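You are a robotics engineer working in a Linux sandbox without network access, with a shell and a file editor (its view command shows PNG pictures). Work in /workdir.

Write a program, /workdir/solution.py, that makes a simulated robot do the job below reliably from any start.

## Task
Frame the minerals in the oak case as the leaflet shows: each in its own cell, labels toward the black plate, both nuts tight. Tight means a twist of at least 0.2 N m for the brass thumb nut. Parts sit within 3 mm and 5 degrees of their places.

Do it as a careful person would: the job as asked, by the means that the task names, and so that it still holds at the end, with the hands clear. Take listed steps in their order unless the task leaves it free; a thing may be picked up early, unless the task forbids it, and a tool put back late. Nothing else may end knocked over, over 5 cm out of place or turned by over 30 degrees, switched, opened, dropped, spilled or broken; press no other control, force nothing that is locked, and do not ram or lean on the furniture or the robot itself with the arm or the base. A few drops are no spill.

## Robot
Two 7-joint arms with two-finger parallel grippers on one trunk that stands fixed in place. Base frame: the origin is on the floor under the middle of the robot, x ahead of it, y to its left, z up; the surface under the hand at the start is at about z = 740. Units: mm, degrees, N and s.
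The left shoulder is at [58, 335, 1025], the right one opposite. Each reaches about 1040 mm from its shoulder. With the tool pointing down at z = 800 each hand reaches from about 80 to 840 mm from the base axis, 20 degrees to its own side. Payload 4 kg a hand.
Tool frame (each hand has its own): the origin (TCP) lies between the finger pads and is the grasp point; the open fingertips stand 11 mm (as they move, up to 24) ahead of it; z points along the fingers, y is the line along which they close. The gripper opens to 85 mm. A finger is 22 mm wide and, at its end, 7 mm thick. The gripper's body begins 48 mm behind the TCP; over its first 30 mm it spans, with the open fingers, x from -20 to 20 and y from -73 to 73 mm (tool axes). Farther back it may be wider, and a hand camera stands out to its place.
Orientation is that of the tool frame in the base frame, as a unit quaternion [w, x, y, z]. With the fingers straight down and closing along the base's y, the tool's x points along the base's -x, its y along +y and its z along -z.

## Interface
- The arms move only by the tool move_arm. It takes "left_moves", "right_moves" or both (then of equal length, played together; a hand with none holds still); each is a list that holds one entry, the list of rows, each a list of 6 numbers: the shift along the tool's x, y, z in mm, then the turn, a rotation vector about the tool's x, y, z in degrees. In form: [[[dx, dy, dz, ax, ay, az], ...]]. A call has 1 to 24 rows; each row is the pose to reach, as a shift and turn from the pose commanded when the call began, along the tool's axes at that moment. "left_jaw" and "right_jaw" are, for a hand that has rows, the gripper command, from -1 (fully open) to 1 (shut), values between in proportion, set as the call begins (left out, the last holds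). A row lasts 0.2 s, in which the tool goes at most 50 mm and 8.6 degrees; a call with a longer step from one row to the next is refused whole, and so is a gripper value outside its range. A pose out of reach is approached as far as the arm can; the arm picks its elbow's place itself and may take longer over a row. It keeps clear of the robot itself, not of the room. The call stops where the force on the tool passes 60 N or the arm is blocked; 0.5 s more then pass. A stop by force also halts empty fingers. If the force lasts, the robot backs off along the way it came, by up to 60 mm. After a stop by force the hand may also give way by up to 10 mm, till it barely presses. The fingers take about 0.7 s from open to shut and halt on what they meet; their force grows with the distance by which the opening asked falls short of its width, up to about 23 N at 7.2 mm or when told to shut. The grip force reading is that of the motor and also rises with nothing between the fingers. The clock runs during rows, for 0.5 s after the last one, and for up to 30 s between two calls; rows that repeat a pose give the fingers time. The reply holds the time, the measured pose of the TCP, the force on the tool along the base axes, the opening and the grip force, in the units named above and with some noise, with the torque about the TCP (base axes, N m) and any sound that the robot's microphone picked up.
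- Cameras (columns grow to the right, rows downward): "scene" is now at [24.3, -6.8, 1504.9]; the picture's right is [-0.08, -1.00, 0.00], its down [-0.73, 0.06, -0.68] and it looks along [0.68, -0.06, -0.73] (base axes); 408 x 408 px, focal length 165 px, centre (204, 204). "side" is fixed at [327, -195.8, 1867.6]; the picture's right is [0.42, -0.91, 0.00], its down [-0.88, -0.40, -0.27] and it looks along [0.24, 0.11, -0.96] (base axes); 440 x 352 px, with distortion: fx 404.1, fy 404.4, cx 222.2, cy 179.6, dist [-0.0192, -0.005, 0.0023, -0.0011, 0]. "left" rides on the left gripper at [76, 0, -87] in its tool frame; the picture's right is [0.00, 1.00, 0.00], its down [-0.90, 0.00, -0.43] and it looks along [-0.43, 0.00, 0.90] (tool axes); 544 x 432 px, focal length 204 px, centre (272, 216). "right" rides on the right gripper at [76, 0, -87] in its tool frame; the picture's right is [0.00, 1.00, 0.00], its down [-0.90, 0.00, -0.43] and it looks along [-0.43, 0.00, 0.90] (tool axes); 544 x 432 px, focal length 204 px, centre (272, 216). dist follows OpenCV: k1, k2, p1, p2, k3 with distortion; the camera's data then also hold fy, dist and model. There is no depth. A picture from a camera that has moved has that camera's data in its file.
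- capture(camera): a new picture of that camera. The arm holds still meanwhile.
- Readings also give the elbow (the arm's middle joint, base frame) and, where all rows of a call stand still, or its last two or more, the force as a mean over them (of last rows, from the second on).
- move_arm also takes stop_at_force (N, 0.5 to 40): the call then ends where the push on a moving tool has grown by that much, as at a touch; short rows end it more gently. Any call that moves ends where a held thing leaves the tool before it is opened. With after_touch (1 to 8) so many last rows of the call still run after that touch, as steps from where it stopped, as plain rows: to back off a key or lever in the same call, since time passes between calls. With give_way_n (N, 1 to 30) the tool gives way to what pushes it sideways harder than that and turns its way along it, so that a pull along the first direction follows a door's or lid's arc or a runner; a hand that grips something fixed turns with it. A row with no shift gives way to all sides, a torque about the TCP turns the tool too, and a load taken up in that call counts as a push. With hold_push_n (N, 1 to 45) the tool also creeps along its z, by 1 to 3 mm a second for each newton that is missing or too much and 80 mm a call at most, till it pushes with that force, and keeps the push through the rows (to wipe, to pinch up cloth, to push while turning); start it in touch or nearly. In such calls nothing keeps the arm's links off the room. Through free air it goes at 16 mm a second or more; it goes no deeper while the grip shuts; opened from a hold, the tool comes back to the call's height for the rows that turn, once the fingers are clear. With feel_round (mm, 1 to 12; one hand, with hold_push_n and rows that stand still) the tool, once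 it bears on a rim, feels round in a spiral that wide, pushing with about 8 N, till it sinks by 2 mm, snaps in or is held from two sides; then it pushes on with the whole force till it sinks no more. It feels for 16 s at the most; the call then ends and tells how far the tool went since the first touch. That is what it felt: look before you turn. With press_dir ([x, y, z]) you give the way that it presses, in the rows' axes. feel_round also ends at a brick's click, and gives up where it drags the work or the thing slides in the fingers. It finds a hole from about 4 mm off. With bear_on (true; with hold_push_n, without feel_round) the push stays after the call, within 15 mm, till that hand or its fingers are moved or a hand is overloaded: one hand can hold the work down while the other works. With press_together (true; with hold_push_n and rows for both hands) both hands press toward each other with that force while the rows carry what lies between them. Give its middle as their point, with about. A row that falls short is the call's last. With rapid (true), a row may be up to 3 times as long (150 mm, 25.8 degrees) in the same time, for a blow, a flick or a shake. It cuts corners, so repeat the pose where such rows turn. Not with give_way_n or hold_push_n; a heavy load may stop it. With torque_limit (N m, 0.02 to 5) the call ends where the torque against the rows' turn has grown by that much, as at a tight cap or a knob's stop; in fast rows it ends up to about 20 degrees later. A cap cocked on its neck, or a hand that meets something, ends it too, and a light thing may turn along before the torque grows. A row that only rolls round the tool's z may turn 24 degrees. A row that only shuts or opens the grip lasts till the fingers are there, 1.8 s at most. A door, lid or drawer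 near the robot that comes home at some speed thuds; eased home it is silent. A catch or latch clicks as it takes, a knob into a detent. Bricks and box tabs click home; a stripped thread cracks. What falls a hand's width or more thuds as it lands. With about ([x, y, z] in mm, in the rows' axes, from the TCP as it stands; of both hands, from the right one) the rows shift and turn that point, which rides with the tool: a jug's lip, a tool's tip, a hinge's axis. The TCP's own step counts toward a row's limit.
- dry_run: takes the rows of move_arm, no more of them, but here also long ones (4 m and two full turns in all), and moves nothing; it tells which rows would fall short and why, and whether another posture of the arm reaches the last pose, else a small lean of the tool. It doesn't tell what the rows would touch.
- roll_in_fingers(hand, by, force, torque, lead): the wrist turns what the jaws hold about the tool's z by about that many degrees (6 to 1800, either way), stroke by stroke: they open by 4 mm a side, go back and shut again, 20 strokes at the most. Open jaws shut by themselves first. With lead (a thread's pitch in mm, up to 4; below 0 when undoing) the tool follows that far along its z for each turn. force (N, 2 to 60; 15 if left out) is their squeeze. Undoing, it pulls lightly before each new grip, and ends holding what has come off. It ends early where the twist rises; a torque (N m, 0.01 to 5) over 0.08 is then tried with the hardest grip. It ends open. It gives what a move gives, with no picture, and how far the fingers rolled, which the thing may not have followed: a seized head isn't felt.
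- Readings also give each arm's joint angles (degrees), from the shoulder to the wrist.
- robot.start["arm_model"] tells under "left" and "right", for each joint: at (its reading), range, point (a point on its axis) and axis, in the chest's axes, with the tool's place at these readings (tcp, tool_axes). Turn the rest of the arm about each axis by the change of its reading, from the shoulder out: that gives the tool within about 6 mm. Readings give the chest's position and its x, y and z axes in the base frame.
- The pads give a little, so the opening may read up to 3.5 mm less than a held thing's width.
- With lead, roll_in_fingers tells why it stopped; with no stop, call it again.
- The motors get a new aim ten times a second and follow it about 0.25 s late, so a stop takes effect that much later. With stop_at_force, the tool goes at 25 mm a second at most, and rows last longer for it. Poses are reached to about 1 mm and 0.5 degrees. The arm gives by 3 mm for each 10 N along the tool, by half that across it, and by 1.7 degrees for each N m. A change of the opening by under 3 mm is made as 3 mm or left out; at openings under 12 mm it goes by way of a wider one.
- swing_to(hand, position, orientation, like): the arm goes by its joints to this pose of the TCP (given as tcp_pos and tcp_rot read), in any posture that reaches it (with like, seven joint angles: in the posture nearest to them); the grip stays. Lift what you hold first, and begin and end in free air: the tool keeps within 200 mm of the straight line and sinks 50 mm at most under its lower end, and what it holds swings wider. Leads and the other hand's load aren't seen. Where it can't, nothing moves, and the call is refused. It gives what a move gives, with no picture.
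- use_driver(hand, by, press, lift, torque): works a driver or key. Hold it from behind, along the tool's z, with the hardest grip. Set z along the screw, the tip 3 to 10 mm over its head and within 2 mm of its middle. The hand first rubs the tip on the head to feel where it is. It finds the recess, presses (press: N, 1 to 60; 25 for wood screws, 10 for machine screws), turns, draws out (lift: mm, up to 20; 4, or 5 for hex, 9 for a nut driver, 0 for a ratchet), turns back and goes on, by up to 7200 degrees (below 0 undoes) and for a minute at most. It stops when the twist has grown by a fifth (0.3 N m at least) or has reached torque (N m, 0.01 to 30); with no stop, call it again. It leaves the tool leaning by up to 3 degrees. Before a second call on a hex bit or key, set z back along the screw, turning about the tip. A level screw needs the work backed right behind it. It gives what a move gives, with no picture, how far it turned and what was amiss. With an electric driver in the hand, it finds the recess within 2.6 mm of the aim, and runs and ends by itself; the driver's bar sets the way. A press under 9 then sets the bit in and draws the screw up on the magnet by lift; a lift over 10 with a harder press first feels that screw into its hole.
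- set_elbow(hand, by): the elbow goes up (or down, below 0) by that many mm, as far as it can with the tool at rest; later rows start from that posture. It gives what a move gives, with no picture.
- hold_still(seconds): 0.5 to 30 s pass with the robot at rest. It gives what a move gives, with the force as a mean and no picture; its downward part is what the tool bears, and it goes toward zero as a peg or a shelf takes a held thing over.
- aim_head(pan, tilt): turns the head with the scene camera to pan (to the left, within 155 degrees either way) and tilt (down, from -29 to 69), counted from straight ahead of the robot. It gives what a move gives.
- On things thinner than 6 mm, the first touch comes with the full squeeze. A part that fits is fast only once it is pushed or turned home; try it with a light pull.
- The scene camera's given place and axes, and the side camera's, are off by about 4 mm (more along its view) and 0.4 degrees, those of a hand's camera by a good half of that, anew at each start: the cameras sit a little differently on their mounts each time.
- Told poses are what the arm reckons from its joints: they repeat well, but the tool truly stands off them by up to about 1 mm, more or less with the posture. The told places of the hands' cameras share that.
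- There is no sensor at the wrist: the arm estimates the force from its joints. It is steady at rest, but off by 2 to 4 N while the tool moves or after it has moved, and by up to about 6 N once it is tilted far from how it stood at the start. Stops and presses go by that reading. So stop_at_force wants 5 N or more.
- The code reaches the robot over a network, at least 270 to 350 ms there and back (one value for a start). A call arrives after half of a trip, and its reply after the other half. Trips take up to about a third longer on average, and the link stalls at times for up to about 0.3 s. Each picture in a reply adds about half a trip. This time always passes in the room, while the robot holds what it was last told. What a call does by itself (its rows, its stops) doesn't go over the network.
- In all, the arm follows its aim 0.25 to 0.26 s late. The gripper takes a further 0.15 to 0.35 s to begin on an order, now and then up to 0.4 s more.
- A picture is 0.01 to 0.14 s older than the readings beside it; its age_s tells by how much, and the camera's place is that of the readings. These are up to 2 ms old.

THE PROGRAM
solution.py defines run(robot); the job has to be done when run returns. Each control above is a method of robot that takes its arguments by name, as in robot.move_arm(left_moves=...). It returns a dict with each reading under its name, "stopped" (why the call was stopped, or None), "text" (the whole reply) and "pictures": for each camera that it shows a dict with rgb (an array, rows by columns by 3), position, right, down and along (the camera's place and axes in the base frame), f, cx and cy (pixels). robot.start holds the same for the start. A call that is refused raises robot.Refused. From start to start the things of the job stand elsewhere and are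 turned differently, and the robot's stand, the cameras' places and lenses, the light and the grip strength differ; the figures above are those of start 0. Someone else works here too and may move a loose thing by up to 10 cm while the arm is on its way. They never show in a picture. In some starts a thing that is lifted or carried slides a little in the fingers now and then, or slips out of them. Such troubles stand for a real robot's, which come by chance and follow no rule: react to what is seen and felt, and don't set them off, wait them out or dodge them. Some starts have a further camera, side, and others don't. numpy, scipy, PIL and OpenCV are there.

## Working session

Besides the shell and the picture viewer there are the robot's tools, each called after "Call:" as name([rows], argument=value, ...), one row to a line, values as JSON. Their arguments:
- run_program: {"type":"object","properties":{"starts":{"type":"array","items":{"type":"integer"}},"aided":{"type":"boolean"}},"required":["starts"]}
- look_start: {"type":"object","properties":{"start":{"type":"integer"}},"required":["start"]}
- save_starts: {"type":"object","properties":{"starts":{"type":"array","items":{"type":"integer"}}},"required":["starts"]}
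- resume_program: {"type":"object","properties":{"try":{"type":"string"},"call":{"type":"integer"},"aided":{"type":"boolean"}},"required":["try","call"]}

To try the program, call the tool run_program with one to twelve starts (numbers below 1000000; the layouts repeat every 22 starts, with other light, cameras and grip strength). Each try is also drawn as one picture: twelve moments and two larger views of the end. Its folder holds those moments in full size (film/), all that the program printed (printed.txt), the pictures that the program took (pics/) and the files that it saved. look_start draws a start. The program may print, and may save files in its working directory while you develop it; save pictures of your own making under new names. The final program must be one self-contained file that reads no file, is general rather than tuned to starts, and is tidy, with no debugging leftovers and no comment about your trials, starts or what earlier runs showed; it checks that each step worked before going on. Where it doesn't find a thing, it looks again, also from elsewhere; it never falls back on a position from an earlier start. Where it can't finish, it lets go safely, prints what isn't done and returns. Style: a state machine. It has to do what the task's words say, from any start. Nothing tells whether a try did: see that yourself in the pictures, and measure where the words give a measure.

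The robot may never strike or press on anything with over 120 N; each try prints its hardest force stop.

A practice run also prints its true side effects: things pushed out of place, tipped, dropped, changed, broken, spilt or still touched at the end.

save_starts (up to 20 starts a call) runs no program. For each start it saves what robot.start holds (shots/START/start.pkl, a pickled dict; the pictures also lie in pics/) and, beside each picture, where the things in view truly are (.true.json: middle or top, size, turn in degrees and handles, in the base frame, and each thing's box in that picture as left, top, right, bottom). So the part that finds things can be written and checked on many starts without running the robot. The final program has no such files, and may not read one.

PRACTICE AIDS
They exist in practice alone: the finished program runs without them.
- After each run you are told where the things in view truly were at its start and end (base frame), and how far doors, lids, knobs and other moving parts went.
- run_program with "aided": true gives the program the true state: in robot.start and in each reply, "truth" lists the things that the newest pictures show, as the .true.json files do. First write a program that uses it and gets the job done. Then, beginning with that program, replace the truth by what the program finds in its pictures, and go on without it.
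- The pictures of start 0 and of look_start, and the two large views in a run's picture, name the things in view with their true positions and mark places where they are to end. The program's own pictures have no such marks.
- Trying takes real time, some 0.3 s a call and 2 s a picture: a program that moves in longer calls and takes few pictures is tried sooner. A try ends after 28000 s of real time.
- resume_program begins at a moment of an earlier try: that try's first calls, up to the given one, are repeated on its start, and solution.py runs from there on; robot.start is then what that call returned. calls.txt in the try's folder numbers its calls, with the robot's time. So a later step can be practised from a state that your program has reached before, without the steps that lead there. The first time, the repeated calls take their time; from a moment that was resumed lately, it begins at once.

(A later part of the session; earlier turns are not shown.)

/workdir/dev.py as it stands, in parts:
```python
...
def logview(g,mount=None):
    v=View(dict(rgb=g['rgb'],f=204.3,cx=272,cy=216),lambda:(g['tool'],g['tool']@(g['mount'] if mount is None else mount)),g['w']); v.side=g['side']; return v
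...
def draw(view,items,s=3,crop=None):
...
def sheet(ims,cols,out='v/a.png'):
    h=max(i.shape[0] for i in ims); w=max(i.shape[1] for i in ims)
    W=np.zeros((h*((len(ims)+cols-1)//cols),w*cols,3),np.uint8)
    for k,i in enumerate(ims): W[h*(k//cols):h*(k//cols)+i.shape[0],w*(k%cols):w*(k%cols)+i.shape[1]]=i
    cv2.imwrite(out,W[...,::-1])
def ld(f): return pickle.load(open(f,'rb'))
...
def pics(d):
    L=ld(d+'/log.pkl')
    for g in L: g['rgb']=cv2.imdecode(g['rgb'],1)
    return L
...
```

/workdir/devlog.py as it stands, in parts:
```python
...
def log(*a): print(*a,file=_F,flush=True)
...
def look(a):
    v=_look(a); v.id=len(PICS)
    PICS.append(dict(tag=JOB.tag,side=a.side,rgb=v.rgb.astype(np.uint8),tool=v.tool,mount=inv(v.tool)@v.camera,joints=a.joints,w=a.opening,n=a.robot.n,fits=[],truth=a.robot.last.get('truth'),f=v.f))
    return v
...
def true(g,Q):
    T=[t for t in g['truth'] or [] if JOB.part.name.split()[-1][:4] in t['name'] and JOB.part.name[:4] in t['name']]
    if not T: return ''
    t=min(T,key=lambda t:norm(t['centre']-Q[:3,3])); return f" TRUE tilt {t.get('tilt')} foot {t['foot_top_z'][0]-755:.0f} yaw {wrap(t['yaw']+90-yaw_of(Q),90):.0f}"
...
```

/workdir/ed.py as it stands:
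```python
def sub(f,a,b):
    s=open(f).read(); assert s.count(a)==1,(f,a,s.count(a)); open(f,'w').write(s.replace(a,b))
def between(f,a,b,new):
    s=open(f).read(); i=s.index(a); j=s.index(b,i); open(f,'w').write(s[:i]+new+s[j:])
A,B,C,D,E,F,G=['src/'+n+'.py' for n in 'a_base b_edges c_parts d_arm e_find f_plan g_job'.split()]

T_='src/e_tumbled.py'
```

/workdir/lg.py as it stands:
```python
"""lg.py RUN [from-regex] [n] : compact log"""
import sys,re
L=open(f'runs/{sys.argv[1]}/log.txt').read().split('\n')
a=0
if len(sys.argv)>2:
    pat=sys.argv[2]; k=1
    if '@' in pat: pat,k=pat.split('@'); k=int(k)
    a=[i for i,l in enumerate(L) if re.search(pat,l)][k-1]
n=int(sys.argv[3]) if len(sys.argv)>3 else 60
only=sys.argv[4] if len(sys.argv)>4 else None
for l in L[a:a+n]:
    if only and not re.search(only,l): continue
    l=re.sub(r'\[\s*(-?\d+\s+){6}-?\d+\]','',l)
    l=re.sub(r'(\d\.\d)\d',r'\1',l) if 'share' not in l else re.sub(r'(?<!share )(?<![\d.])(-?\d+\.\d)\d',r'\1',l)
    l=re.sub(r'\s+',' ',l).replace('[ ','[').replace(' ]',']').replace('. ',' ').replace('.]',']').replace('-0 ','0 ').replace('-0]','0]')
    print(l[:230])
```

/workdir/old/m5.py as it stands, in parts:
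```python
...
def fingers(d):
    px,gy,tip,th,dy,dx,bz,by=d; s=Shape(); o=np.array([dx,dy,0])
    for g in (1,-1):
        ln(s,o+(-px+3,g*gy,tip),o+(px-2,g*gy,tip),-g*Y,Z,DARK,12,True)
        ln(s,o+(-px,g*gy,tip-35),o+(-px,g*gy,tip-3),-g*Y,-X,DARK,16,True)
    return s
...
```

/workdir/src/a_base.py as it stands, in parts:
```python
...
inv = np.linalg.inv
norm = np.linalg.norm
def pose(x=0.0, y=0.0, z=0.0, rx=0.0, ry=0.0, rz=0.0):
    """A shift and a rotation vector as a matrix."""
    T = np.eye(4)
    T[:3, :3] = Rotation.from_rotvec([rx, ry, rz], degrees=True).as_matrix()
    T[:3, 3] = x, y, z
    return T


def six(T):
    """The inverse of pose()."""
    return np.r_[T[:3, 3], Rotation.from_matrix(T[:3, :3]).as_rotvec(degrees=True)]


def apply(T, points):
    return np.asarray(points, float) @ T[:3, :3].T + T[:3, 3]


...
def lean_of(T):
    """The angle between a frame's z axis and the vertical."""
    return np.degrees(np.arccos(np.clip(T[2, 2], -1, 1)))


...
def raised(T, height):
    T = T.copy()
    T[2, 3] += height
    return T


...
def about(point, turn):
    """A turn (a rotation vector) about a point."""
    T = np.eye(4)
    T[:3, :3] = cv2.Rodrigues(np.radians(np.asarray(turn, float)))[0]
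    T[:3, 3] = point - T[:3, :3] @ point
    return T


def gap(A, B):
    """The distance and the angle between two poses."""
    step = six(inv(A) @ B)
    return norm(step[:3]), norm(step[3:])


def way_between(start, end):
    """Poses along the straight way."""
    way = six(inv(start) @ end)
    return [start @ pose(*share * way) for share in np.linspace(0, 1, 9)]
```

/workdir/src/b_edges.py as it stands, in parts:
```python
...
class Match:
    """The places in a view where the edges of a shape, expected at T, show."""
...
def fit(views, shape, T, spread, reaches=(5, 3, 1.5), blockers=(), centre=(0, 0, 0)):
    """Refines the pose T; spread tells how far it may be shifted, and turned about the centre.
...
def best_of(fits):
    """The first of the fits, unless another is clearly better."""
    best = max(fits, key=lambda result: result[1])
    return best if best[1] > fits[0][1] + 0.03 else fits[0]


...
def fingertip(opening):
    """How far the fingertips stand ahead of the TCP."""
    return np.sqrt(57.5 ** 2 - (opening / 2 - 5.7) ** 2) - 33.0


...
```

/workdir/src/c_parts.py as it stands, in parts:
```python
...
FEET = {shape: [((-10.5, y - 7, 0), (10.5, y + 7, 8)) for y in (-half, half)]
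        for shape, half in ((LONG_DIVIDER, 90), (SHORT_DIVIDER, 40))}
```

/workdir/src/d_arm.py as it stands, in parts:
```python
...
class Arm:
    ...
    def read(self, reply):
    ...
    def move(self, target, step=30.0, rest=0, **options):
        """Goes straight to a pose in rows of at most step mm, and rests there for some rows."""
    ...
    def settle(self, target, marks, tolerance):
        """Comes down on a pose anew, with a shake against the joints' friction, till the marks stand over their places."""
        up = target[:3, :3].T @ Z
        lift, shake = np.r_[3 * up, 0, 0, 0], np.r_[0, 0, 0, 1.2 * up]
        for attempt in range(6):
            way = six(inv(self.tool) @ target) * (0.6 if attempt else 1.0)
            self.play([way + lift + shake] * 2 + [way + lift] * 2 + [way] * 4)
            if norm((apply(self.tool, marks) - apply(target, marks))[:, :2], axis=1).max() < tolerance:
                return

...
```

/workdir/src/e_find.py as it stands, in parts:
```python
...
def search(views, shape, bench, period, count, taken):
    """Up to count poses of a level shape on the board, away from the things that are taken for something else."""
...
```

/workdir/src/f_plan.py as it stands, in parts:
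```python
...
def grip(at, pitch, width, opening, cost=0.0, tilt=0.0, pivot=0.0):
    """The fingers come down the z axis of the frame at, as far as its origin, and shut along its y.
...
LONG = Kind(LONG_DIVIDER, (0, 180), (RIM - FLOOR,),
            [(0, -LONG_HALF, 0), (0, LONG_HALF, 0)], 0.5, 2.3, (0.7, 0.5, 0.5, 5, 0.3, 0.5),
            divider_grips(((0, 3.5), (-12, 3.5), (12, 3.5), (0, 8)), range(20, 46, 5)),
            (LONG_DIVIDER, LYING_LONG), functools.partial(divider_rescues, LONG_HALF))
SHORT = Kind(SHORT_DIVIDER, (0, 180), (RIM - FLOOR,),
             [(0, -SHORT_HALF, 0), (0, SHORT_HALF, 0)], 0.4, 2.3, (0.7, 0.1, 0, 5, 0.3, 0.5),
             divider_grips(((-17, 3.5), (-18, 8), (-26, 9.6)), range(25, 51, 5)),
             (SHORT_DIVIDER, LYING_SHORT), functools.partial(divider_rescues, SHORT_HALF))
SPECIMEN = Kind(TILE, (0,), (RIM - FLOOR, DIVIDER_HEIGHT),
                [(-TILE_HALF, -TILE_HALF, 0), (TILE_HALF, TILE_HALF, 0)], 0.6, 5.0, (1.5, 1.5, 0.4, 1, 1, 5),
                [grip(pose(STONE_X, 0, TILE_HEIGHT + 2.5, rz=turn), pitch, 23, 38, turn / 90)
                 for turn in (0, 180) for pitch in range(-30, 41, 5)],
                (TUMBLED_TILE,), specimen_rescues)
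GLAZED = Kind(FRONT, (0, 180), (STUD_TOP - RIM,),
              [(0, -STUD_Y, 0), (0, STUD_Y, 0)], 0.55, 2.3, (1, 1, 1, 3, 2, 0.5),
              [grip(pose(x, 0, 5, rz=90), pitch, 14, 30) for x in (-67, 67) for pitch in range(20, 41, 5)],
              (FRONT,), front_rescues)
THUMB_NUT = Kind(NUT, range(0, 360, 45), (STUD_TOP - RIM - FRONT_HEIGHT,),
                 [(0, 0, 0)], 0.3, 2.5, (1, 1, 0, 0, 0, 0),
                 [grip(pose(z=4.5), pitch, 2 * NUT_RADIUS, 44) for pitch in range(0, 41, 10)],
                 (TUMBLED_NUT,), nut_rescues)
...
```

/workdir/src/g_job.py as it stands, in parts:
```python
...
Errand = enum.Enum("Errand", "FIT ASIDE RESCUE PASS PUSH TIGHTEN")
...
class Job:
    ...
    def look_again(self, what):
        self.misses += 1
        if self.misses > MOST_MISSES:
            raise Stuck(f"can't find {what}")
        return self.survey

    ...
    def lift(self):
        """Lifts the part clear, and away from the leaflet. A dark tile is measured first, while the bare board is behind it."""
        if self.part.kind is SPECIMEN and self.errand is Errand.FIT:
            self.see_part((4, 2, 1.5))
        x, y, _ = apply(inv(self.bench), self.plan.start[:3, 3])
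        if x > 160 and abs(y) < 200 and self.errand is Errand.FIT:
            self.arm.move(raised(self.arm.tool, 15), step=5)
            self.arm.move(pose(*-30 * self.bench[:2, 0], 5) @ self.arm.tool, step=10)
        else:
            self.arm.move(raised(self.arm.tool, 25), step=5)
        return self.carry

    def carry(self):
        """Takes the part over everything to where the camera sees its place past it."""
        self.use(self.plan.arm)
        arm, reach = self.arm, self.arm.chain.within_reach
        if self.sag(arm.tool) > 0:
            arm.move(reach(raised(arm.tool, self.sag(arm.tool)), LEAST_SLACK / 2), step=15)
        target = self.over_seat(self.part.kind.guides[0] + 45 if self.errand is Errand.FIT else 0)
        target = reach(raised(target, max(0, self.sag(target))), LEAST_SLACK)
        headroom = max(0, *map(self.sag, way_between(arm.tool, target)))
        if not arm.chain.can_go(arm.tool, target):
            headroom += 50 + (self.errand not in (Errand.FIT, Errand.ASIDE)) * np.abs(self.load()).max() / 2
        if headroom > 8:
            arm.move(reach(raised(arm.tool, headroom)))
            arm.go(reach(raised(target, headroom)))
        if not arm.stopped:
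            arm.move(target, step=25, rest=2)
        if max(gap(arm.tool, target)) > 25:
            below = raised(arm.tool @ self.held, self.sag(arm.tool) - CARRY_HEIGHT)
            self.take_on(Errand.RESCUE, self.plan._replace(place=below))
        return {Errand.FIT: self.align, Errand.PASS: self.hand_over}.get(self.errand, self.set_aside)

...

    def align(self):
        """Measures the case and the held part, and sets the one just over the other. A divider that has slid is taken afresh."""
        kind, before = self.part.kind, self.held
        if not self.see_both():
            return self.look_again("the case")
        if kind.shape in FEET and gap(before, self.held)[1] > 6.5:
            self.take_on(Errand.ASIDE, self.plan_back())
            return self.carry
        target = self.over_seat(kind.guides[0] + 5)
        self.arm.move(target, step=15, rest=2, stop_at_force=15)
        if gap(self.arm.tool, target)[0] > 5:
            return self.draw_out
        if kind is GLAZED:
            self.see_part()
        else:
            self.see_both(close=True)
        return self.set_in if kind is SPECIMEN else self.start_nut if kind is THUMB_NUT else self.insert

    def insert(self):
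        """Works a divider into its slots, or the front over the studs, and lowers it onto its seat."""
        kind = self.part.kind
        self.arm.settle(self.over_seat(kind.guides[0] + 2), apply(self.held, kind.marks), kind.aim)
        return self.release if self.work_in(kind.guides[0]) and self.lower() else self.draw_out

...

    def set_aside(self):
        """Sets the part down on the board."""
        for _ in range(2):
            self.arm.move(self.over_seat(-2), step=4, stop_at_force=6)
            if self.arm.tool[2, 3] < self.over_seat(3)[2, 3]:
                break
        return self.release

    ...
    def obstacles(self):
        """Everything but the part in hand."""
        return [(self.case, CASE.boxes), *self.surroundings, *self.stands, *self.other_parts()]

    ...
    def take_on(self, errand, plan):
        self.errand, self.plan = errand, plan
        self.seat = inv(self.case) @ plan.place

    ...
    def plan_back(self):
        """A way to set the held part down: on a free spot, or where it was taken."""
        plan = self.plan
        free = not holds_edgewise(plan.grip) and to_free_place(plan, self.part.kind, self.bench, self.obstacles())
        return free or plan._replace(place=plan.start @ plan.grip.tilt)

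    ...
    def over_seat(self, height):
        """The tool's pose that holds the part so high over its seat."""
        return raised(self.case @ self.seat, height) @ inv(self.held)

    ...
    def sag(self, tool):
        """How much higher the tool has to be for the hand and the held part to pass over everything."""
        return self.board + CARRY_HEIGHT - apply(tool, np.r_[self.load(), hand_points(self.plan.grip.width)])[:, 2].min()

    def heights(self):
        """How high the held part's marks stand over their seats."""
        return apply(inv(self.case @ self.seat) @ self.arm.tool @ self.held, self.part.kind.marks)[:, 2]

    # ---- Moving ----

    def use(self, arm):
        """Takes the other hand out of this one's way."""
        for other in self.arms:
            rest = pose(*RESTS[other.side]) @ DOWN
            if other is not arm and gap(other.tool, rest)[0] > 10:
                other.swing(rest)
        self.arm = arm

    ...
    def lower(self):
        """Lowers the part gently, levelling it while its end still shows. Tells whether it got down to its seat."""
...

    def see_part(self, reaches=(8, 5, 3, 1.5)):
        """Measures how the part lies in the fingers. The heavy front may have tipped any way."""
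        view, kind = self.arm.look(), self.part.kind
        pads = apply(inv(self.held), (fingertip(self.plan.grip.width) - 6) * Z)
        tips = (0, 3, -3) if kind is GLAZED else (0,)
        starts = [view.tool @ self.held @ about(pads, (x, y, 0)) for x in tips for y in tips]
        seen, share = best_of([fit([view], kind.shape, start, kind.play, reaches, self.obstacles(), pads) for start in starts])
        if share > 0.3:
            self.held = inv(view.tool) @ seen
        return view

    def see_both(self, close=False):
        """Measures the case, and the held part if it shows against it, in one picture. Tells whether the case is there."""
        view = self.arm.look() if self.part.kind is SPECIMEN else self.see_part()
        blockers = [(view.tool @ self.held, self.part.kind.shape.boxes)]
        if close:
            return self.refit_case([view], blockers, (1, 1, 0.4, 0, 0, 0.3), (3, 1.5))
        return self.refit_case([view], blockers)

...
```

View /workdir/v/a.png

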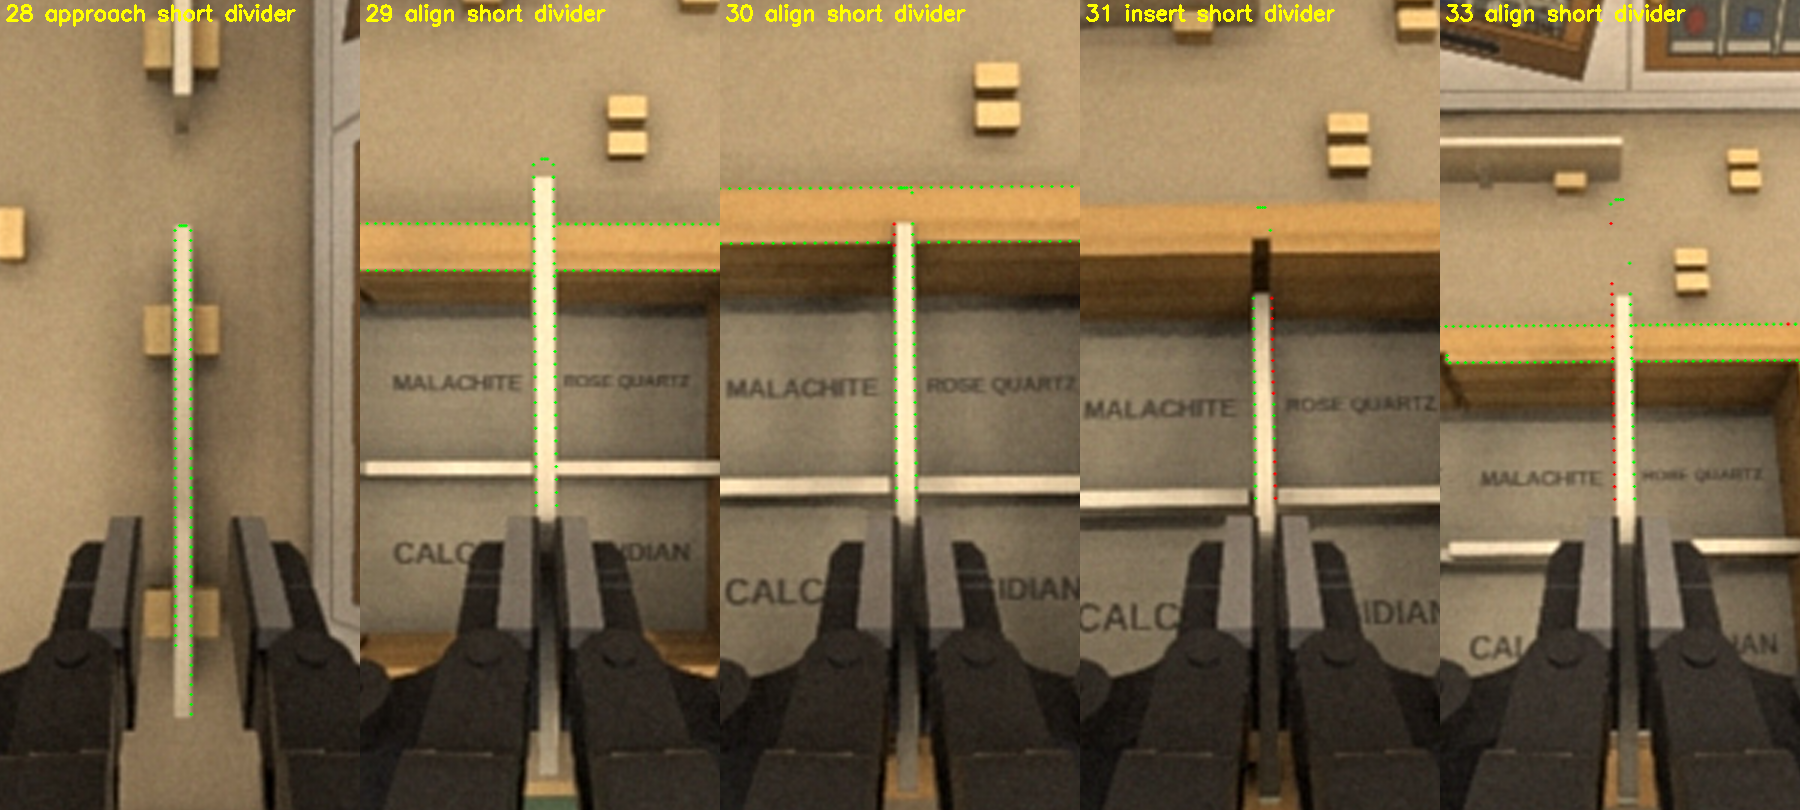

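```bash
cd /workdir && python story.py 046_start268 046_start272 046_start273 046_start274| grep -v "FIT> OK$" | cut -c1-300; python story.py 046_start268 | head -8; grep -n "refit_case CASE\|^[a-z]" runs/046_start268/log.txt | sed 's/  */ /g' | cut -c1-150 | sed -n 1,75p
```

```text
== 046_start268
<short r FIT> LEFT recover survey <short r FIT> survey OK

== 046_start272
<jaspe l FIT> draw_out 


== 046_start273
<pyrit l FIT> LEFT recover survey <pyrit l FIT> draw_out 

== 046_start274

== 046_start268
survey <long  r FIT> OK
<short r FIT> LEFT recover survey <short r FIT> survey OK
<short l FIT> OK
<short l FIT> <short l FIT> OK
<ameth l FIT> OK
<pyrit r FIT> OK
<malac l FIT> OK
1:survey [0s]
12:calibrate [69s]
27:find_parts [185s]
44:choose [349s]
46:approach long divider [349s]
52:grasp long divider [388s]
55:lift long divider [395s]
57:carry long divider [399s]
60:align long divider [408s]
62: pic22 refit_case CASE share 0.99 n 385 d [-0.1 0. -0.28 0. 0. -0.03] at [ 546.06 -133.08 748.33 -0.97]
65: pic23 refit_case CASE share 0.99 n 366 d [ 0.1 0.18 -0.09 0. 0. 0.01] at [ 546.17 -132.9 748.52 -0.95]
66:insert long divider [416s]
77:release long divider [460s]
79:verify long divider [463s]
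83: pic27 refit_case CASE share 1.00 n 394 d [-0.14 -0.07 -0.22 0. 0. 0. ] at [ 546.03 -132.97 748.39 -0.95]
85:tick_off long divider [469s]
86:choose long divider [469s]
88:approach short divider [469s]
94:grasp short divider [478s]
97:lift short divider [484s]
100:carry short divider [490s]
103:recover short divider [494s]
106:survey short divider [498s]
117:find_parts short divider [556s]
133:choose short divider [579s]
136:approach short divider [607s]
142:grasp short divider [621s]
145:lift short divider [627s]
148:carry short divider [632s]
153:align short divider [645s]
155: pic40 refit_case CASE share 0.31 n 490 d [0.79 0.11 0.83 0. 0. 0.39] at [ 546.82 -132.87 749.44 -0.56]
156:survey short divider [646s]
162:carry short divider [691s]
165:align short divider [711s]
167: pic45 refit_case CASE share 0.99 n 478 d [ 0.54 -0.06 0.19 0. 0. 0.03] at [ 531.7 -132.06 748.8 -2.19]
170: pic46 refit_case CASE share 1.00 n 396 d [-0.22 0.08 0.32 0. 0. 0.03] at [ 531.49 -131.97 748.93 -2.15]
171:insert short divider [719s]
180:release short divider [749s]
182:verify short divider [751s]
186: pic49 refit_case CASE share 0.98 n 499 d [-0.22 -0.08 0.2 0. 0. -0.03] at [ 531.26 -132.04 748.81 -2.18]
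188:tick_off short divider [757s]
189:choose short divider [757s]
192:approach short divider [761s]
198:grasp short divider [771s]
201:lift short divider [776s]
204:carry short divider [782s]
213:align short divider [803s]
215: pic52 refit_case CASE share 0.98 n 440 d [-0.18 0.06 -0.17 0. 0. 0.03] at [ 531.08 -131.98 748.44 -2.15]
218: pic53 refit_case CASE share 0.96 n 442 d [-0.02 0.08 -0.26 0. 0. -0.04] at [ 531.06 -131.89 748.35 -2.19]
219:insert short divider [810s]
228:release short divider [842s]
230:verify short divider [845s]
234: pic56 refit_case CASE share 1.00 n 432 d [ 0.21 0.07 -0.29 0. 0. 0.06] at [ 531.27 -131.83 748.31 -2.14]
236:tick_off short divider [849s]
237:choose short divider [849s]
239:approach short divider [849s]
245:grasp short divider [860s]
248:lift short divider [866s]
251:carry short divider [872s]
258:align short divider [887s]
260: pic59 refit_case CASE share 0.98 n 500 d [-0.12 -0.06 -0.39 0. 0. -0.01] at [ 531.15 -131.88 748.22 -2.14]
261:carry short divider [891s]
266:set_aside short divider [916s]
269:release short divider [925s]
275:choose short divider [937s]
277:approach short divider [937s]
283:grasp short divider [945s]
286:lift short divider [951s]
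288:carry short divider [954s]
295:align short divider [973s]
297: pic62 refit_case CASE share 0.99 n 499 d [-0.04 -0.11 -0.2 0. 0. 0. ] at [ 531.11 -132. 748.41 -2.14]
300: pic63 refit_case CASE share 0.97 n 413 d [ 0.1 0.12 -0.23 0. 0. -0.03] at [ 531.21 -131.87 748.37 -2.17]
301:insert short divider [980s]
309:release short divider [1007s]
311:verify short divider [1011s]
```

```bash
cd /workdir && python lg.py 046_start268 'PLAN short' 20; python lg.py 046_start268 'PLAN short@2' 22;  python lg.py 046_start268 'align short divider@4' 18; python -c "
exec(open('dev.py').read())
L=pics('runs/046_start268')
for i in range(26,42):
    g=L[i]; print(i,g['n'],g['tag'][:14],[(t['name'][:5],np.round(t['centre']).tolist(),t.get('tilt')) for t in g['truth'] if 'case' in t['name'] or ('short' in t['name'] and t['centre'][1]<-200)])"
```

```text
 PLAN short divider right aside FIT w 4/18 cost 7.0 tip [0 -17 8.1] pitch 25 tilt 0 lean 25>25 to [0 -62 6 0 0 -90] yaw pick 89 put -1 slack 62 375
approach short divider [469s]
 #72 swing<approach r 226.1 [723.2 -323.5 903.7] [19.1 -19.5 87.2] F [-1.2 0 -1.1] w 11.9 0.0 
 #73 jaws<approach r 228.4 [723.2 -323.6 904.1] [19.5 -19.9 87.3] F [-1.1 -0.5 -0.6] w 18.2 0.0 
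 pic28 best SHORT_DIVIDER share 1.00 n 108 d [-0.4 0.0 0 0 0 0.0] at [723.1 -296.1 748.6 -1]
 #75 approach r 231.0 [722.1 -324.3 817.5] [19.6 -19.7 87.8] F [-2.6 1 -0.5] w 18.2 0.1 
 pic29 approach SHORT_DIVIDER share 1.00 n 103 d [0.3 0.1 0 0 0 0.0] at [723.5 -296.0 748.6 -0.9]
grasp short divider [478s]
 #77 take_hold<grasp r 234.3 [722.2 -324.1 778] [19.3 -19.3 87.7] F [-0.4 0.1 0.1] w 18.2 0.0 
 #78 jaws<take_hold<grasp r 236.6 [722.2 -324.1 778.2] [19.3 -19.4 87.3] F [-0.6 1 0.2] w 4.0 30.6 
lift short divider [484s]
 #79 lift r 238.3 [722.6 -324 794.1] [19.2 -19.3 87.3] F [-0.8 1.5 -0.8] w 4.0 31.6 
 #80 lift r 240.0 [699.2 -327.4 795.9] [18 -20.3 87.4] F [14.4 -2.7 -8.5] w 4.0 31.5 
carry short divider [490s]
 #81 carry r 241.6 [693.5 -324 838.3] [19.2 -19.5 87.5] F [-1 0.4 -1.1] w 0.0 28.2 stopped in row 4 (right hand): the held thing left the tool 
 SLIPPED
recover short divider [494s]
 #82 rise<recover r 243.4 [692.9 -324.2 868.3] [19.2 -19.5 87.5] F [-0.9 1 -1.1] w 0.0 28.7 
 #83 rise<recover r 245.1 [693.5 -323.9 907.5] [19.3 -19.5 87.5] F [-0.7 0.8 -0.1] w 0.0 28.0 
survey short divider [498s]
 PLAN short divider right aside FIT w 4/18 cost 7.0 tip [0 -17 8.1] pitch 25 tilt 0 lean 25>25 to [0 -62 6 0 0 -90] yaw pick -92 put -1 slack 54 375
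approach short divider [607s]
 #103 swing<approach r 337.7 [706.2 -272.9 903.9] [-20.1 -19.6 -90.4] F [0 -0.4 -0.5] w 85.1 0.0 
 #104 jaws<approach r 340.6 [706.2 -272.9 904.2] [-20.1 -19.6 -90.4] F [0.1 -0.5 -0.4] w 18.2 0.1 
 pic38 best SHORT_DIVIDER share 1.00 n 108 d [0.2 0.1 0 0 0 -0.1] at [704.7 -300.1 748.6 177.7]
 #106 approach r 343.2 [705.1 -272.4 817.4] [-20.1 -19.1 -91] F [0.1 -0.8 -1] w 18.2 0.2 
 pic39 approach SHORT_DIVIDER share 1.00 n 103 d [-0.1 -0.1 0 0 0 0.0] at [704.8 -299.9 748.6 177.8]
grasp short divider [621s]
 #108 take_hold<grasp r 346.5 [705.5 -273.7 778.4] [-20 -19.1 -90.5] F [0.4 0.4 -0.4] w 18.2 0.1 
 #109 jaws<take_hold<grasp r 348.8 [705.4 -273.7 778.4] [-20.3 -19.4 -90.5] F [0.5 1 -0.7] w 4.0 31.1 
lift short divider [627s]
 #110 lift r 350.4 [705.6 -273.5 793.9] [-20.3 -19.4 -90.4] F [0.1 0 -1.6] w 4.0 31.3 
 #111 lift r 352.2 [675.3 -273.1 798.6] [-20.3 -19.4 -90.5] F [-0.1 0.4 -1.2] w 4.0 31.6 
carry short divider [632s]
 #112 carry r 354.1 [676.2 -273.2 861.2] [-20.3 -19.3 -90.5] F [1.2 -0.2 -2] w 4.0 30.6 
 #113 carry r 356.2 [622.9 -246.8 864.3] [-13.7 -22.4 -60.6] F [-0.4 -0.1 -1] w 4.0 31.0 
 #114 carry r 358.3 [569.4 -220.8 867.4] [-7 -24.4 -30.6] F [0.5 0.9 -1.1] w 4.0 31.3 
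 #115 carry r 360.4 [516.9 -195.6 869.6] [-0.1 -25.1 -0.7] F [0.1 0.8 -0.3] w 4.0 31.0 
align short divider [645s]
 pic40 see_part SHORT_DIVIDER share 1.00 n 60 d [0.0 -0.0 -0.0 -0.1 0 0.1] inhand [0.0 -0.3 -0.1 -0.1 0 0.1] seat [0.7 -0.2 85.5 0.0 -0.0 0.2] TRUE tilt 0 foot 85 yaw -0
 pic40 refit_case CASE share 0.31 n 490 d [0.7 0.1 0.8 0 0 0.3] at [546.8 -132.8 749.4 -0.5]
survey short divider [646s]
align short divider [887s]
 pic59 see_part SHORT_DIVIDER share 0.98 n 62 d [0.3 -2.7 -3.3 -10.5 -0.0 -0.5] inhand [0.3 -2.9 -3.2 -10.5 -0.0 -0.5] seat [0.4 -3.4 80.5 -10.4 -0.0 -0.8] TRUE tilt 3 foot 70 yaw -0
 pic59 refit_case CASE share 0.98 n 500 d [-0.1 -0.0 -0.3 0 0 -0.0] at [531.1 -131.8 748.2 -2.1]
carry short divider [891s]
 #194 carry l 545.4 [505.7 -68.4 877] [-0.6 -25.1 -2.4] F [-1.5 -0.2 -1.7] w 4.0 31.2 
 #195 carry l 546.7 [505.7 -68.4 926.8] [-0.6 -25 -2.4] F [-1.9 0.7 -0.9] w 4.0 30.9 
 #196 swing<go<carry l 556.7 [716.7 193.7 910] [-27.9 -27.6 -87.1] F [-0.7 -2.1 -1.8] w 4.0 31.1 
 #197 carry l 558.6 [716.1 194 859.4] [-28 -27.4 -87.6] F [-0.4 -1.1 -0.7] w 4.0 31.3 
set_aside short divider [916s]
 #198 set_aside l 563.4 [716.9 193.4 796.9] [-28 -27.5 -87.3] F [-0.8 -1.7 -1.3] w 4.0 31.3 stopped in row 19 (left hand): TOUCH 
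 #199 set_aside l 565.1 [716.4 193.4 792.7] [-27.9 -27.6 -87.3] F [-0.6 -1.1 -1] w 4.0 30.8 stopped in row 4 (left hand): TOUCH 
release short divider [925s]
 #200 jaws<release l 567.4 [716.6 193.9 793] [-28.2 -27.9 -87.3] F [-1.3 -0.5 -0.8] w 11.9 0.0 
 #201 jaws<release l 569.7 [716.6 193.9 793] [-28.2 -27.9 -87.3] F [-1.3 -0.7 -0.8] w 24.1 0.1 
 #202 release l 572.6 [716.5 226.7 837.9] [-28 -27.9 -87.3] F [-1.2 -1.7 -1.5] w 24.1 0.1 
 #203 rise<release l 574.3 [717.2 226.2 867.8] [-28 -27.9 -87.3] F [0.4 -2.7 -1] w 24.1 0.0 
 #204 rise<release l 576.0 [717 226.4 907] [-28 -27.9 -87.3] F [-0.9 -0.8 -1.8] w 24.1 0.1 
choose short divider [937s]
26 65 insert long di [('oak s', [546.0, -133.0, 784.0], 0), ('short', [723.0, -296.0, 760.0], 0)]
27 71 verify long di [('oak s', [546.0, -133.0, 784.0], 0), ('short', [723.0, -296.0, 760.0], 0)]
28 74 approach short [('oak s', [546.0, -133.0, 784.0], 0), ('short', [723.0, -296.0, 760.0], 0)]
29 76 approach short [('oak s', [546.0, -133.0, 784.0], 0), ('short', [723.0, -296.0, 760.0], 0)]
30 86 survey short d [('oak s', [531.0, -132.0, 784.0], 0), ('short', [704.0, -300.0, 760.0], 0)]
31 88 survey short d [('oak s', [531.0, -132.0, 784.0], 0), ('short', [704.0, -300.0, 760.0], 0)]
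32 90 survey short d [('oak s', [531.0, -132.0, 784.0], 0), ('short', [704.0, -300.0, 760.0], 0)]
33 92 survey short d [('oak s', [531.0, -132.0, 784.0], 0), ('short', [704.0, -300.0, 760.0], 0)]
34 95 survey short d [('oak s', [531.0, -132.0, 784.0], 0), ('short', [704.0, -300.0, 760.0], 0)]
35 97 survey short d [('oak s', [531.0, -132.0, 784.0], 0), ('short', [704.0, -300.0, 760.0], 0)]
36 99 survey short d [('oak s', [531.0, -132.0, 784.0], 0), ('short', [704.0, -300.0, 760.0], 0)]
37 101 survey short d [('oak s', [531.0, -132.0, 784.0], 0), ('short', [704.0, -300.0, 760.0], 0)]
38 105 approach short [('oak s', [531.0, -132.0, 784.0], 0), ('short', [704.0, -300.0, 760.0], 0)]
39 107 approach short [('oak s', [531.0, -132.0, 784.0], 0), ('short', [704.0, -300.0, 760.0], 0)]
40 116 align short di [('oak s', [531.0, -132.0, 784.0], 0)]
41 119 survey short d [('oak s', [531.0, -132.0, 784.0], 0), ('short', [306.0, -400.0, 1001.0], 25)]
```

```bash
cd /workdir && cat > t.py <<'EOF'
exec(open('tjob.py').read().split("if __name__")[0])
cases=[]
for r in sorted(glob.glob('runs/04[2-6]_*')):
    try: L=ld(r+'/log.pkl')
    except Exception as e: continue
    for i,g in enumerate(L):
        for n,T,Q,sh,b,who in g['fits']:
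            if 'DIVIDER' in n and who=='see_part':
                t=[t for t in g['truth'] or [] if n[:4].lower() in t['name']]; t=min(t,key=lambda t:norm(t['centre']-Q[:3,3])) if t else None
                im=cv2.imdecode(g['rgb'],1)[:345,232:312]
                cases.append(dict(n=n,run=r[5:],i=i,g={k:g[k] for k in('tool','mount','w','side','tag')},jpg=cv2.imencode('.jpg',im,[cv2.IMWRITE_JPEG_QUALITY,97,cv2.IMWRITE_JPEG_SAMPLING_FACTOR,cv2.IMWRITE_JPEG_SAMPLING_FACTOR_444])[1],T=T,Q=Q,sh=sh,b=b[:1],t=t))
pickle.dump(cases,open('div.pkl','wb')); print(len(cases))
EOF
python t.py; ls -la div.pkl; cat > tdiv.py <<'EOF'
exec(open('tjob.py').read().split("if __name__")[0])
cases=ld('div.pkl')
def prep(c):
    im=np.pad(cv2.imdecode(c['jpg'],1),((0,432-345),(232,232),(0,0)),mode='edge')
    return logview({**c['g'],'rgb':im}),apply(inv(c['T'])@c['g']['tool'],(fingertip(4)-6)*Z),LONG if 'LONG' in c['n'] else SHORT
if __name__=='__main__':
  ims=[]
  for c in cases:
    v,pads,k=prep(c)
    A,sa=fit([v],k.shape,c['T'],k.play,(8,5,3,1.5),c['b'],pads)
    S,_=fit([v],k.shape,c['T'],(0,0,0,20,0,0),(24,12),c['b'],pads)
    Q,sh=fit([v],k.shape,S,k.play,(8,5,3,1.5),c['b'],pads)
    if gap(A,Q)[1]>1:
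        t=c['t']; print(len(ims),c['run'],c['i'],c['n'][:2],c['g']['tag'][:6],f"old {six(inv(c['T'])@A)[3]:.1f} {sa:.2f} seed {six(inv(c['T'])@S)[3]:.1f} new {six(inv(c['T'])@Q)[3]:.1f} {sh:.2f} lean {lean_of(A):.1f} {lean_of(Q):.1f} true",t and t['tilt'])
        ims.append(draw(v,[(Match(v,k.shape,Q,1.5,c['b']),Q)],2,(247,0,297,250)))
  sheet(ims,min(len(ims),18))
EOF
python tdiv.py
```

```text
993
-rw-r--r-- 1 agent agent 15161150 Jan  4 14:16 div.pkl
0 042_start1 24 LO insert old -0.8 1.00 seed -3.0 new -3.1 0.98 lean 0.9 3.2 true 1
1 042_start17 22 LO align  old -0.8 0.98 seed -5.3 new -6.2 0.96 lean 0.7 6.1 true 0
2 042_start17 24 LO insert old 0.1 1.00 seed -3.5 new -1.9 0.94 lean 0.1 1.9 true 1
3 042_start19 24 LO insert old 0.7 1.00 seed -1.9 new -1.8 0.94 lean 0.7 1.8 true 1
4 042_start7 23 LO align  old 0.7 0.94 seed 4.6 new 3.1 0.96 lean 0.6 3.0 true 5
5 042_start7 24 LO insert old -1.4 0.94 seed 3.5 new 2.2 1.00 lean 1.5 2.2 true 3
6 043_start203 24 LO insert old -0.0 1.00 seed -3.0 new -2.8 0.96 lean 0.2 2.9 true 0
7 043_start209 24 LO insert old -0.1 1.00 seed -4.7 new -4.7 0.95 lean 0.2 4.8 true 0
8 043_start210 32 LO align  old -2.6 1.00 seed -5.2 new -4.8 0.94 lean 2.2 4.5 true 0
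9 044_start218 35 LO insert old 0.5 1.00 seed -1.7 new -0.8 1.00 lean 0.6 0.7 true 1
10 044_start219 22 LO align  old -1.2 0.92 seed 0.7 new -0.0 0.98 lean 1.3 0.1 true 0
11 044_start219 24 LO insert old 0.6 1.00 seed -4.7 new -5.2 0.93 lean 0.5 5.3 true 1
12 044_start221 22 LO align  old -1.0 1.00 seed -3.0 new -2.6 0.94 lean 1.0 2.6 true 0
13 045_start224 22 LO align  old 0.2 1.00 seed 1.2 new -1.2 0.94 lean 0.8 0.6 true 1
14 045_start226 57 LO insert old 0.4 1.00 seed -2.6 new -2.5 0.94 lean 0.4 2.5 true 1
15 045_start226 76 SH align  old -8.0 0.82 seed -11.4 new -11.3 0.95 lean 8.0 11.3 true 7
16 045_start237 52 LO insert old -0.1 0.98 seed -4.9 new -4.2 0.98 lean 0.2 4.1 true 1
17 045_start241 22 LO align  old -1.7 1.00 seed -6.1 new -6.4 0.96 lean 1.7 6.5 true 0
18 046_start272 22 LO align  old -1.0 0.98 seed -0.7 new 0.4 1.00 lean 1.1 0.3 true 0
19 046_start277 22 LO align  old 0.1 0.97 seed 1.3 new 1.7 0.95 lean 0.1 1.7 true 0
20 046_start277 29 SH align  old -3.4 0.98 seed -8.8 new -8.7 1.00 lean 3.6 9.0 true 3
21 046_start277 30 SH align  old -8.8 0.88 seed -17.6 new -17.7 1.00 lean 8.6 17.5 true 8
22 046_start277 33 SH align  old 3.4 0.43 seed 8.3 new 8.5 0.42 lean 3.4 8.6 true 13
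23 046_start277 34 SH align  old 6.7 0.45 seed -16.8 new -17.0 0.97 lean 6.3 17.3 true 9
```

View /workdir/v/a.png

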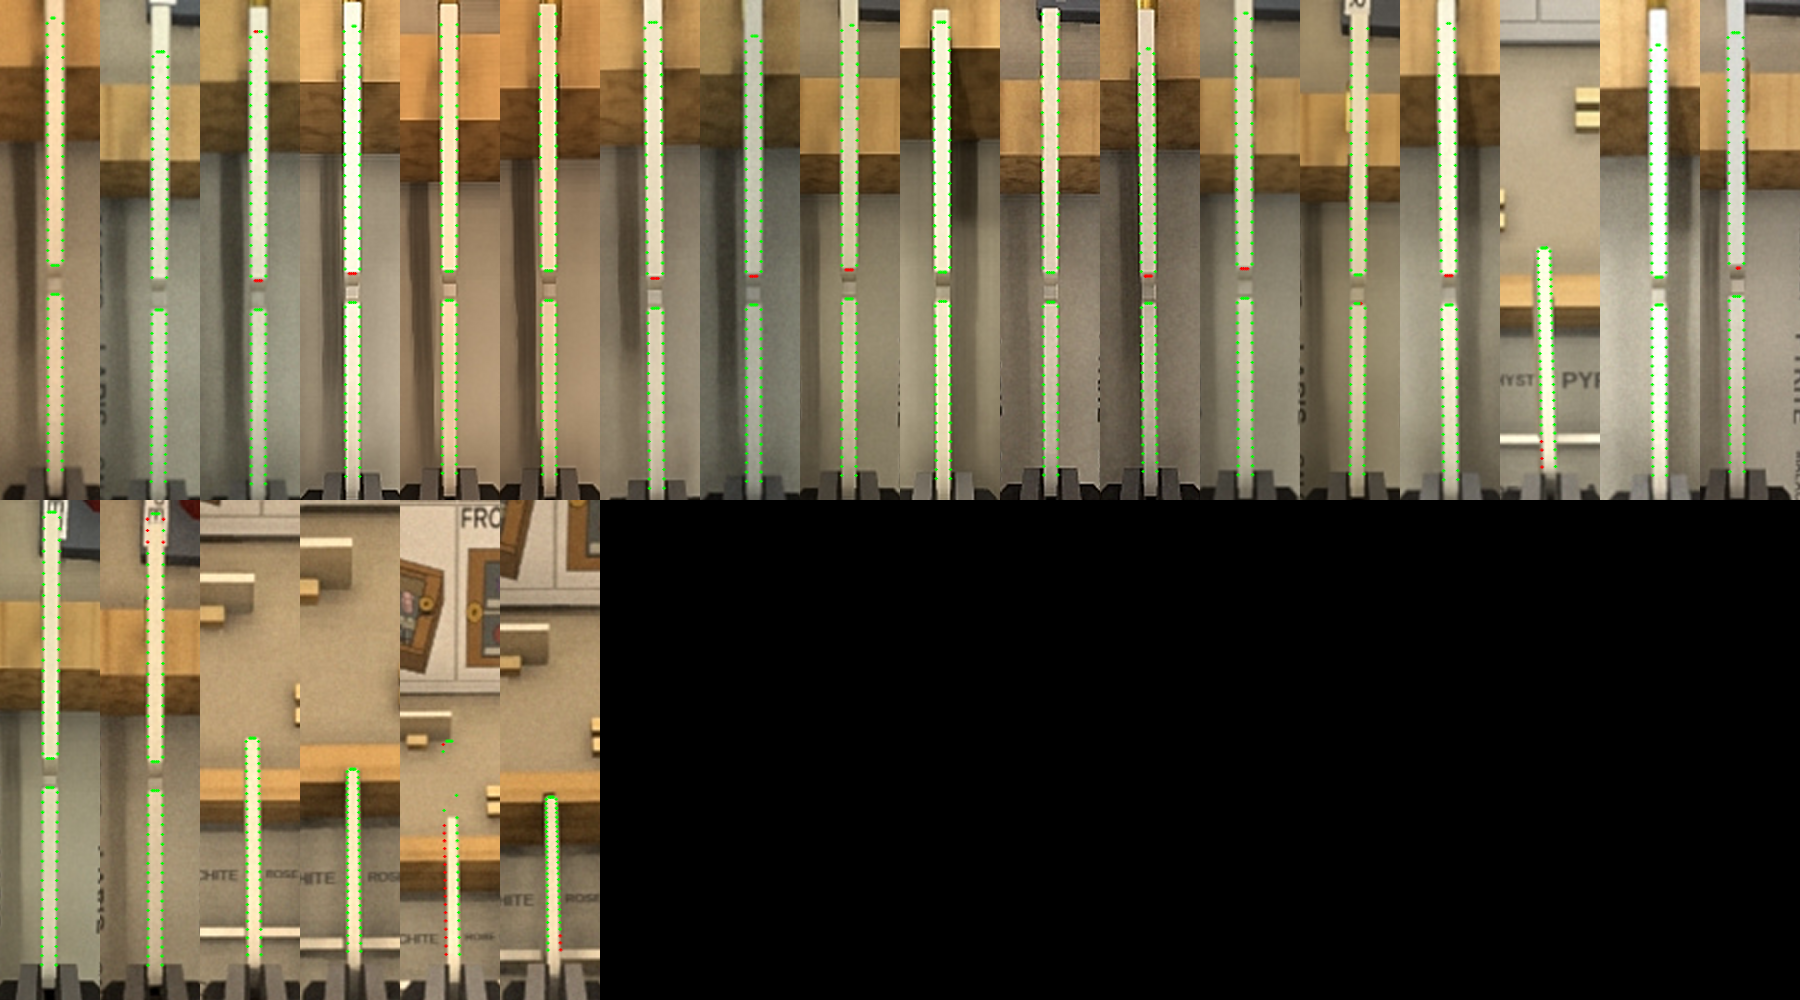

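```bash
cd /workdir && cp -r src old/src_046 && cat > t.py <<'EOF'
from ed import *
between(G,'    def see_part(','        if share > 0.3:','''    def see_part(self, reaches=(8, 5, 3, 1.5)):
        """Measures how the part lies in the fingers. A short divider may have tipped far, and the heavy front any way."""
        view, kind = self.arm.look(), self.part.kind
        pads = apply(inv(self.held), (fingertip(self.plan.grip.width) - 6) * Z)
        refine = functools.partial(fit, [view], kind.shape, blockers=self.obstacles(), centre=pads)
        start, tips = view.tool @ self.held, (0, 3, -3) if kind is GLAZED else (0,)
        if kind is SHORT:
            start, _ = refine(start, (0, 0, 0, 20, 0, 0), (24, 12))
        seen, share = best_of([refine(start @ about(pads, (x, y, 0)), kind.play, reaches) for x in tips for y in tips])
''')
between(G,'    def align(','    def insert(','''    def align(self):
        """Measures the case and the part in the fingers, and sets the one just over the other."""
        kind = self.part.kind
        if not self.see_both():
            return self.look_again("the case")
        if self.has_slid():
            return self.give_up_grip
        target = self.over_seat(kind.guides[0] + 5)
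        self.arm.move(target, step=15, rest=2, stop_at_force=15)
        if gap(self.arm.tool, target)[0] > 5:
            return self.draw_out
        if kind is GLAZED:
            self.see_part()
        else:
            self.see_both(close=True)
        if self.has_slid():
            return self.give_up_grip
        return self.set_in if kind is SPECIMEN else self.start_nut if kind is THUMB_NUT else self.insert

''')
sub(G,'''    def set_aside(self):
''','''    def give_up_grip(self):
        """Takes a divider that has slid to the board. A slide looks like a tip, so half of the tip is taken for true."""
        self.held = way_between(inv(self.plan.grip.hand), self.held)[4]
        self.arm.move(raised(self.arm.tool, 20), step=4)
        self.take_on(Errand.ASIDE, self.plan_back())
        return self.carry

    def set_aside(self):
''')
sub(G,'''    # ---- Moving ----
''','''    def has_slid(self):
        """Whether a divider's ends are far from where the grasp left them."""
        kind = self.part.kind
        return kind.shape in FEET and np.abs(apply(self.plan.grip.hand @ self.held, kind.marks) - kind.marks).max() > 6

    # ---- Moving ----
''')
between(G,'''        x, y, _ = apply(inv(self.bench), self.plan.start[:3, 3])''','''    def carry(''','''        self.arm.move(raised(self.arm.tool, 24), step=5)
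        x, y, _ = apply(inv(self.bench), self.plan.start[:3, 3])
        if x > 160 and abs(y) < 200 and self.errand is Errand.FIT:
            self.arm.move(pose(*-30 * self.bench[:2, 0], 5) @ self.arm.tool, step=10, stop_at_force=8)
        return self.carry

''')
sub(D,'''        up = target[:3, :3].T @ Z
''','''        if gap(self.tool, target)[1] > 5:
            self.move(raised(target, 3), step=9)
        up = target[:3, :3].T @ Z
''')
EOF
python t.py; python build.py limit=6500; cat > t.py <<'EOF'
import glob,re,numpy as np
exec(open('src/a_base.py').read())
out=[]
for f in glob.glob('runs/04[0-6]_*/log.txt'):
    st=''; prev=''
    for l in open(f):
        if not l.startswith(' '):
            if not l.startswith(('carry','align')): prev=l.split()[0]
            st=l; k=0
        if st.startswith('align') and re.search('see_part (SHORT|LONG)',l):
            m=re.search(r'share ([\d.]+) n (\d+) d \[(.*?)\] inhand \[(.*?)\] seat \[(.*?)\](.*)',l); k+=1
            h=125 if 'LONG' in l else 63; M=np.array([(0,h,0),(0,-h,0)])
            out.append((round(float(np.abs(apply(pose(*np.array(m[4].split(),float)),M)-M).max()),1),f[5:-8],l.split()[0],l.split()[2][:2],k,prev,m[6]))
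out.sort(reverse=True); print(len(out),*out[:24],sep='\n'); print([o[0] for o in out if o[1][:3]=='046' and o[3]=='LO'])
EOF
python t.py
```

```text
undefined set() {'tag', 'start'} unused set() set()
2244 linesTraceback (most recent call last):
  File "/workdir/t.py", line 8, in <module>
    if not l.startswith(('carry','align')): prev=l.split()[0]
                                                 ~~~~~~~~~^^^
IndexError: list index out of range
```

```bash
cd /workdir && sed -i 's/prev=l.split()\[0\]/prev=l[:8]/' t.py && python t.py
```

```text
525
(32.1, '046_start277', 'pic34', 'SH', 2, 'draw_out', ' TRUE tilt 9 foot 21 yaw -0')
(25.6, '045_start226', 'pic86', 'SH', 2, 'survey s', ' TRUE tilt 12 foot 22 yaw -1')
(21.3, '046_start277', 'pic33', 'SH', 1, 'draw_out', ' TRUE tilt 13 foot 53 yaw -0')
(20.8, '044_start214', 'pic28', 'LO', 2, 'draw_out', ' TRUE tilt 7 foot 22 yaw 0')
(19.6, '045_start226', 'pic85', 'SH', 1, 'survey s', ' TRUE tilt 17 foot 57 yaw -0')
(18.4, '044_start214', 'pic27', 'LO', 1, 'draw_out', ' TRUE tilt 1 foot 77 yaw -0')
(18.0, '045_start226', 'pic80', 'SH', 1, 'draw_out', ' TRUE tilt 14 foot 63 yaw -0')
(17.1, '046_start277', 'pic30', 'SH', 2, 'lift sho', ' TRUE tilt 8 foot 23 yaw -0')
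(16.6, '045_start226', 'pic77', 'SH', 2, 'lift sho', ' TRUE tilt 13 foot 20 yaw -0')
(15.5, '045_start226', 'pic76', 'SH', 1, 'lift sho', ' TRUE tilt 7 foot 67 yaw -0')
(14.7, '046_start268', 'pic59', 'SH', 1, 'lift sho', ' TRUE tilt 3 foot 70 yaw -0')
(14.4, '046_start264', 'pic35', 'SH', 1, 'draw_out', ' TRUE tilt 1 foot 84 yaw 0')
(13.9, '046_start264', 'pic36', 'SH', 2, 'draw_out', ' TRUE tilt 1 foot 45 yaw 0')
(11.5, '042_start7', 'pic22', 'LO', 1, 'lift lon', ' TRUE tilt 0 foot 85 yaw -0')
(10.7, '046_start273', 'pic29', 'SH', 1, 'lift sho', ' TRUE tilt 5 foot 74 yaw -0')
(10.2, '046_start274', 'pic36', 'SH', 1, 'lift sho', ' TRUE tilt 4 foot 70 yaw 0')
(8.2, '043_start205', 'pic22', 'LO', 1, 'lift lon', ' TRUE tilt 0 foot 83 yaw -0')
(7.0, '044_start220', 'pic89', 'SH', 2, 'draw_out', ' TRUE tilt 2 foot 44 yaw -0')
(7.0, '041_start8', 'pic37', 'SH', 2, 'lift sho', ' TRUE tilt 2 foot 42 yaw 0')
(7.0, '041_start8', 'pic36', 'SH', 1, 'lift sho', ' TRUE tilt 3 foot 80 yaw 0')
(6.9, '044_start220', 'pic88', 'SH', 1, 'draw_out', ' TRUE tilt 2 foot 83 yaw -0')
(6.8, '044_start218', 'pic33', 'LO', 2, 'lift lon', ' TRUE tilt 2 foot 40 yaw -0')
(6.5, '044_start218', 'pic32', 'LO', 1, 'lift lon', ' TRUE tilt 0 foot 84 yaw 0')
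(6.2, '041_start14', 'pic45', 'LO', 2, 'draw_out', ' TRUE tilt 1 foot 42 yaw -0')
[4.4, 4.1, 2.8, 1.6, 1.3, 1.3, 1.0, 0.8, 0.7, 0.7, 0.7, 0.7, 0.6, 0.6, 0.6, 0.6, 0.5, 0.4, 0.4, 0.4, 0.4, 0.4, 0.3, 0.2]
```

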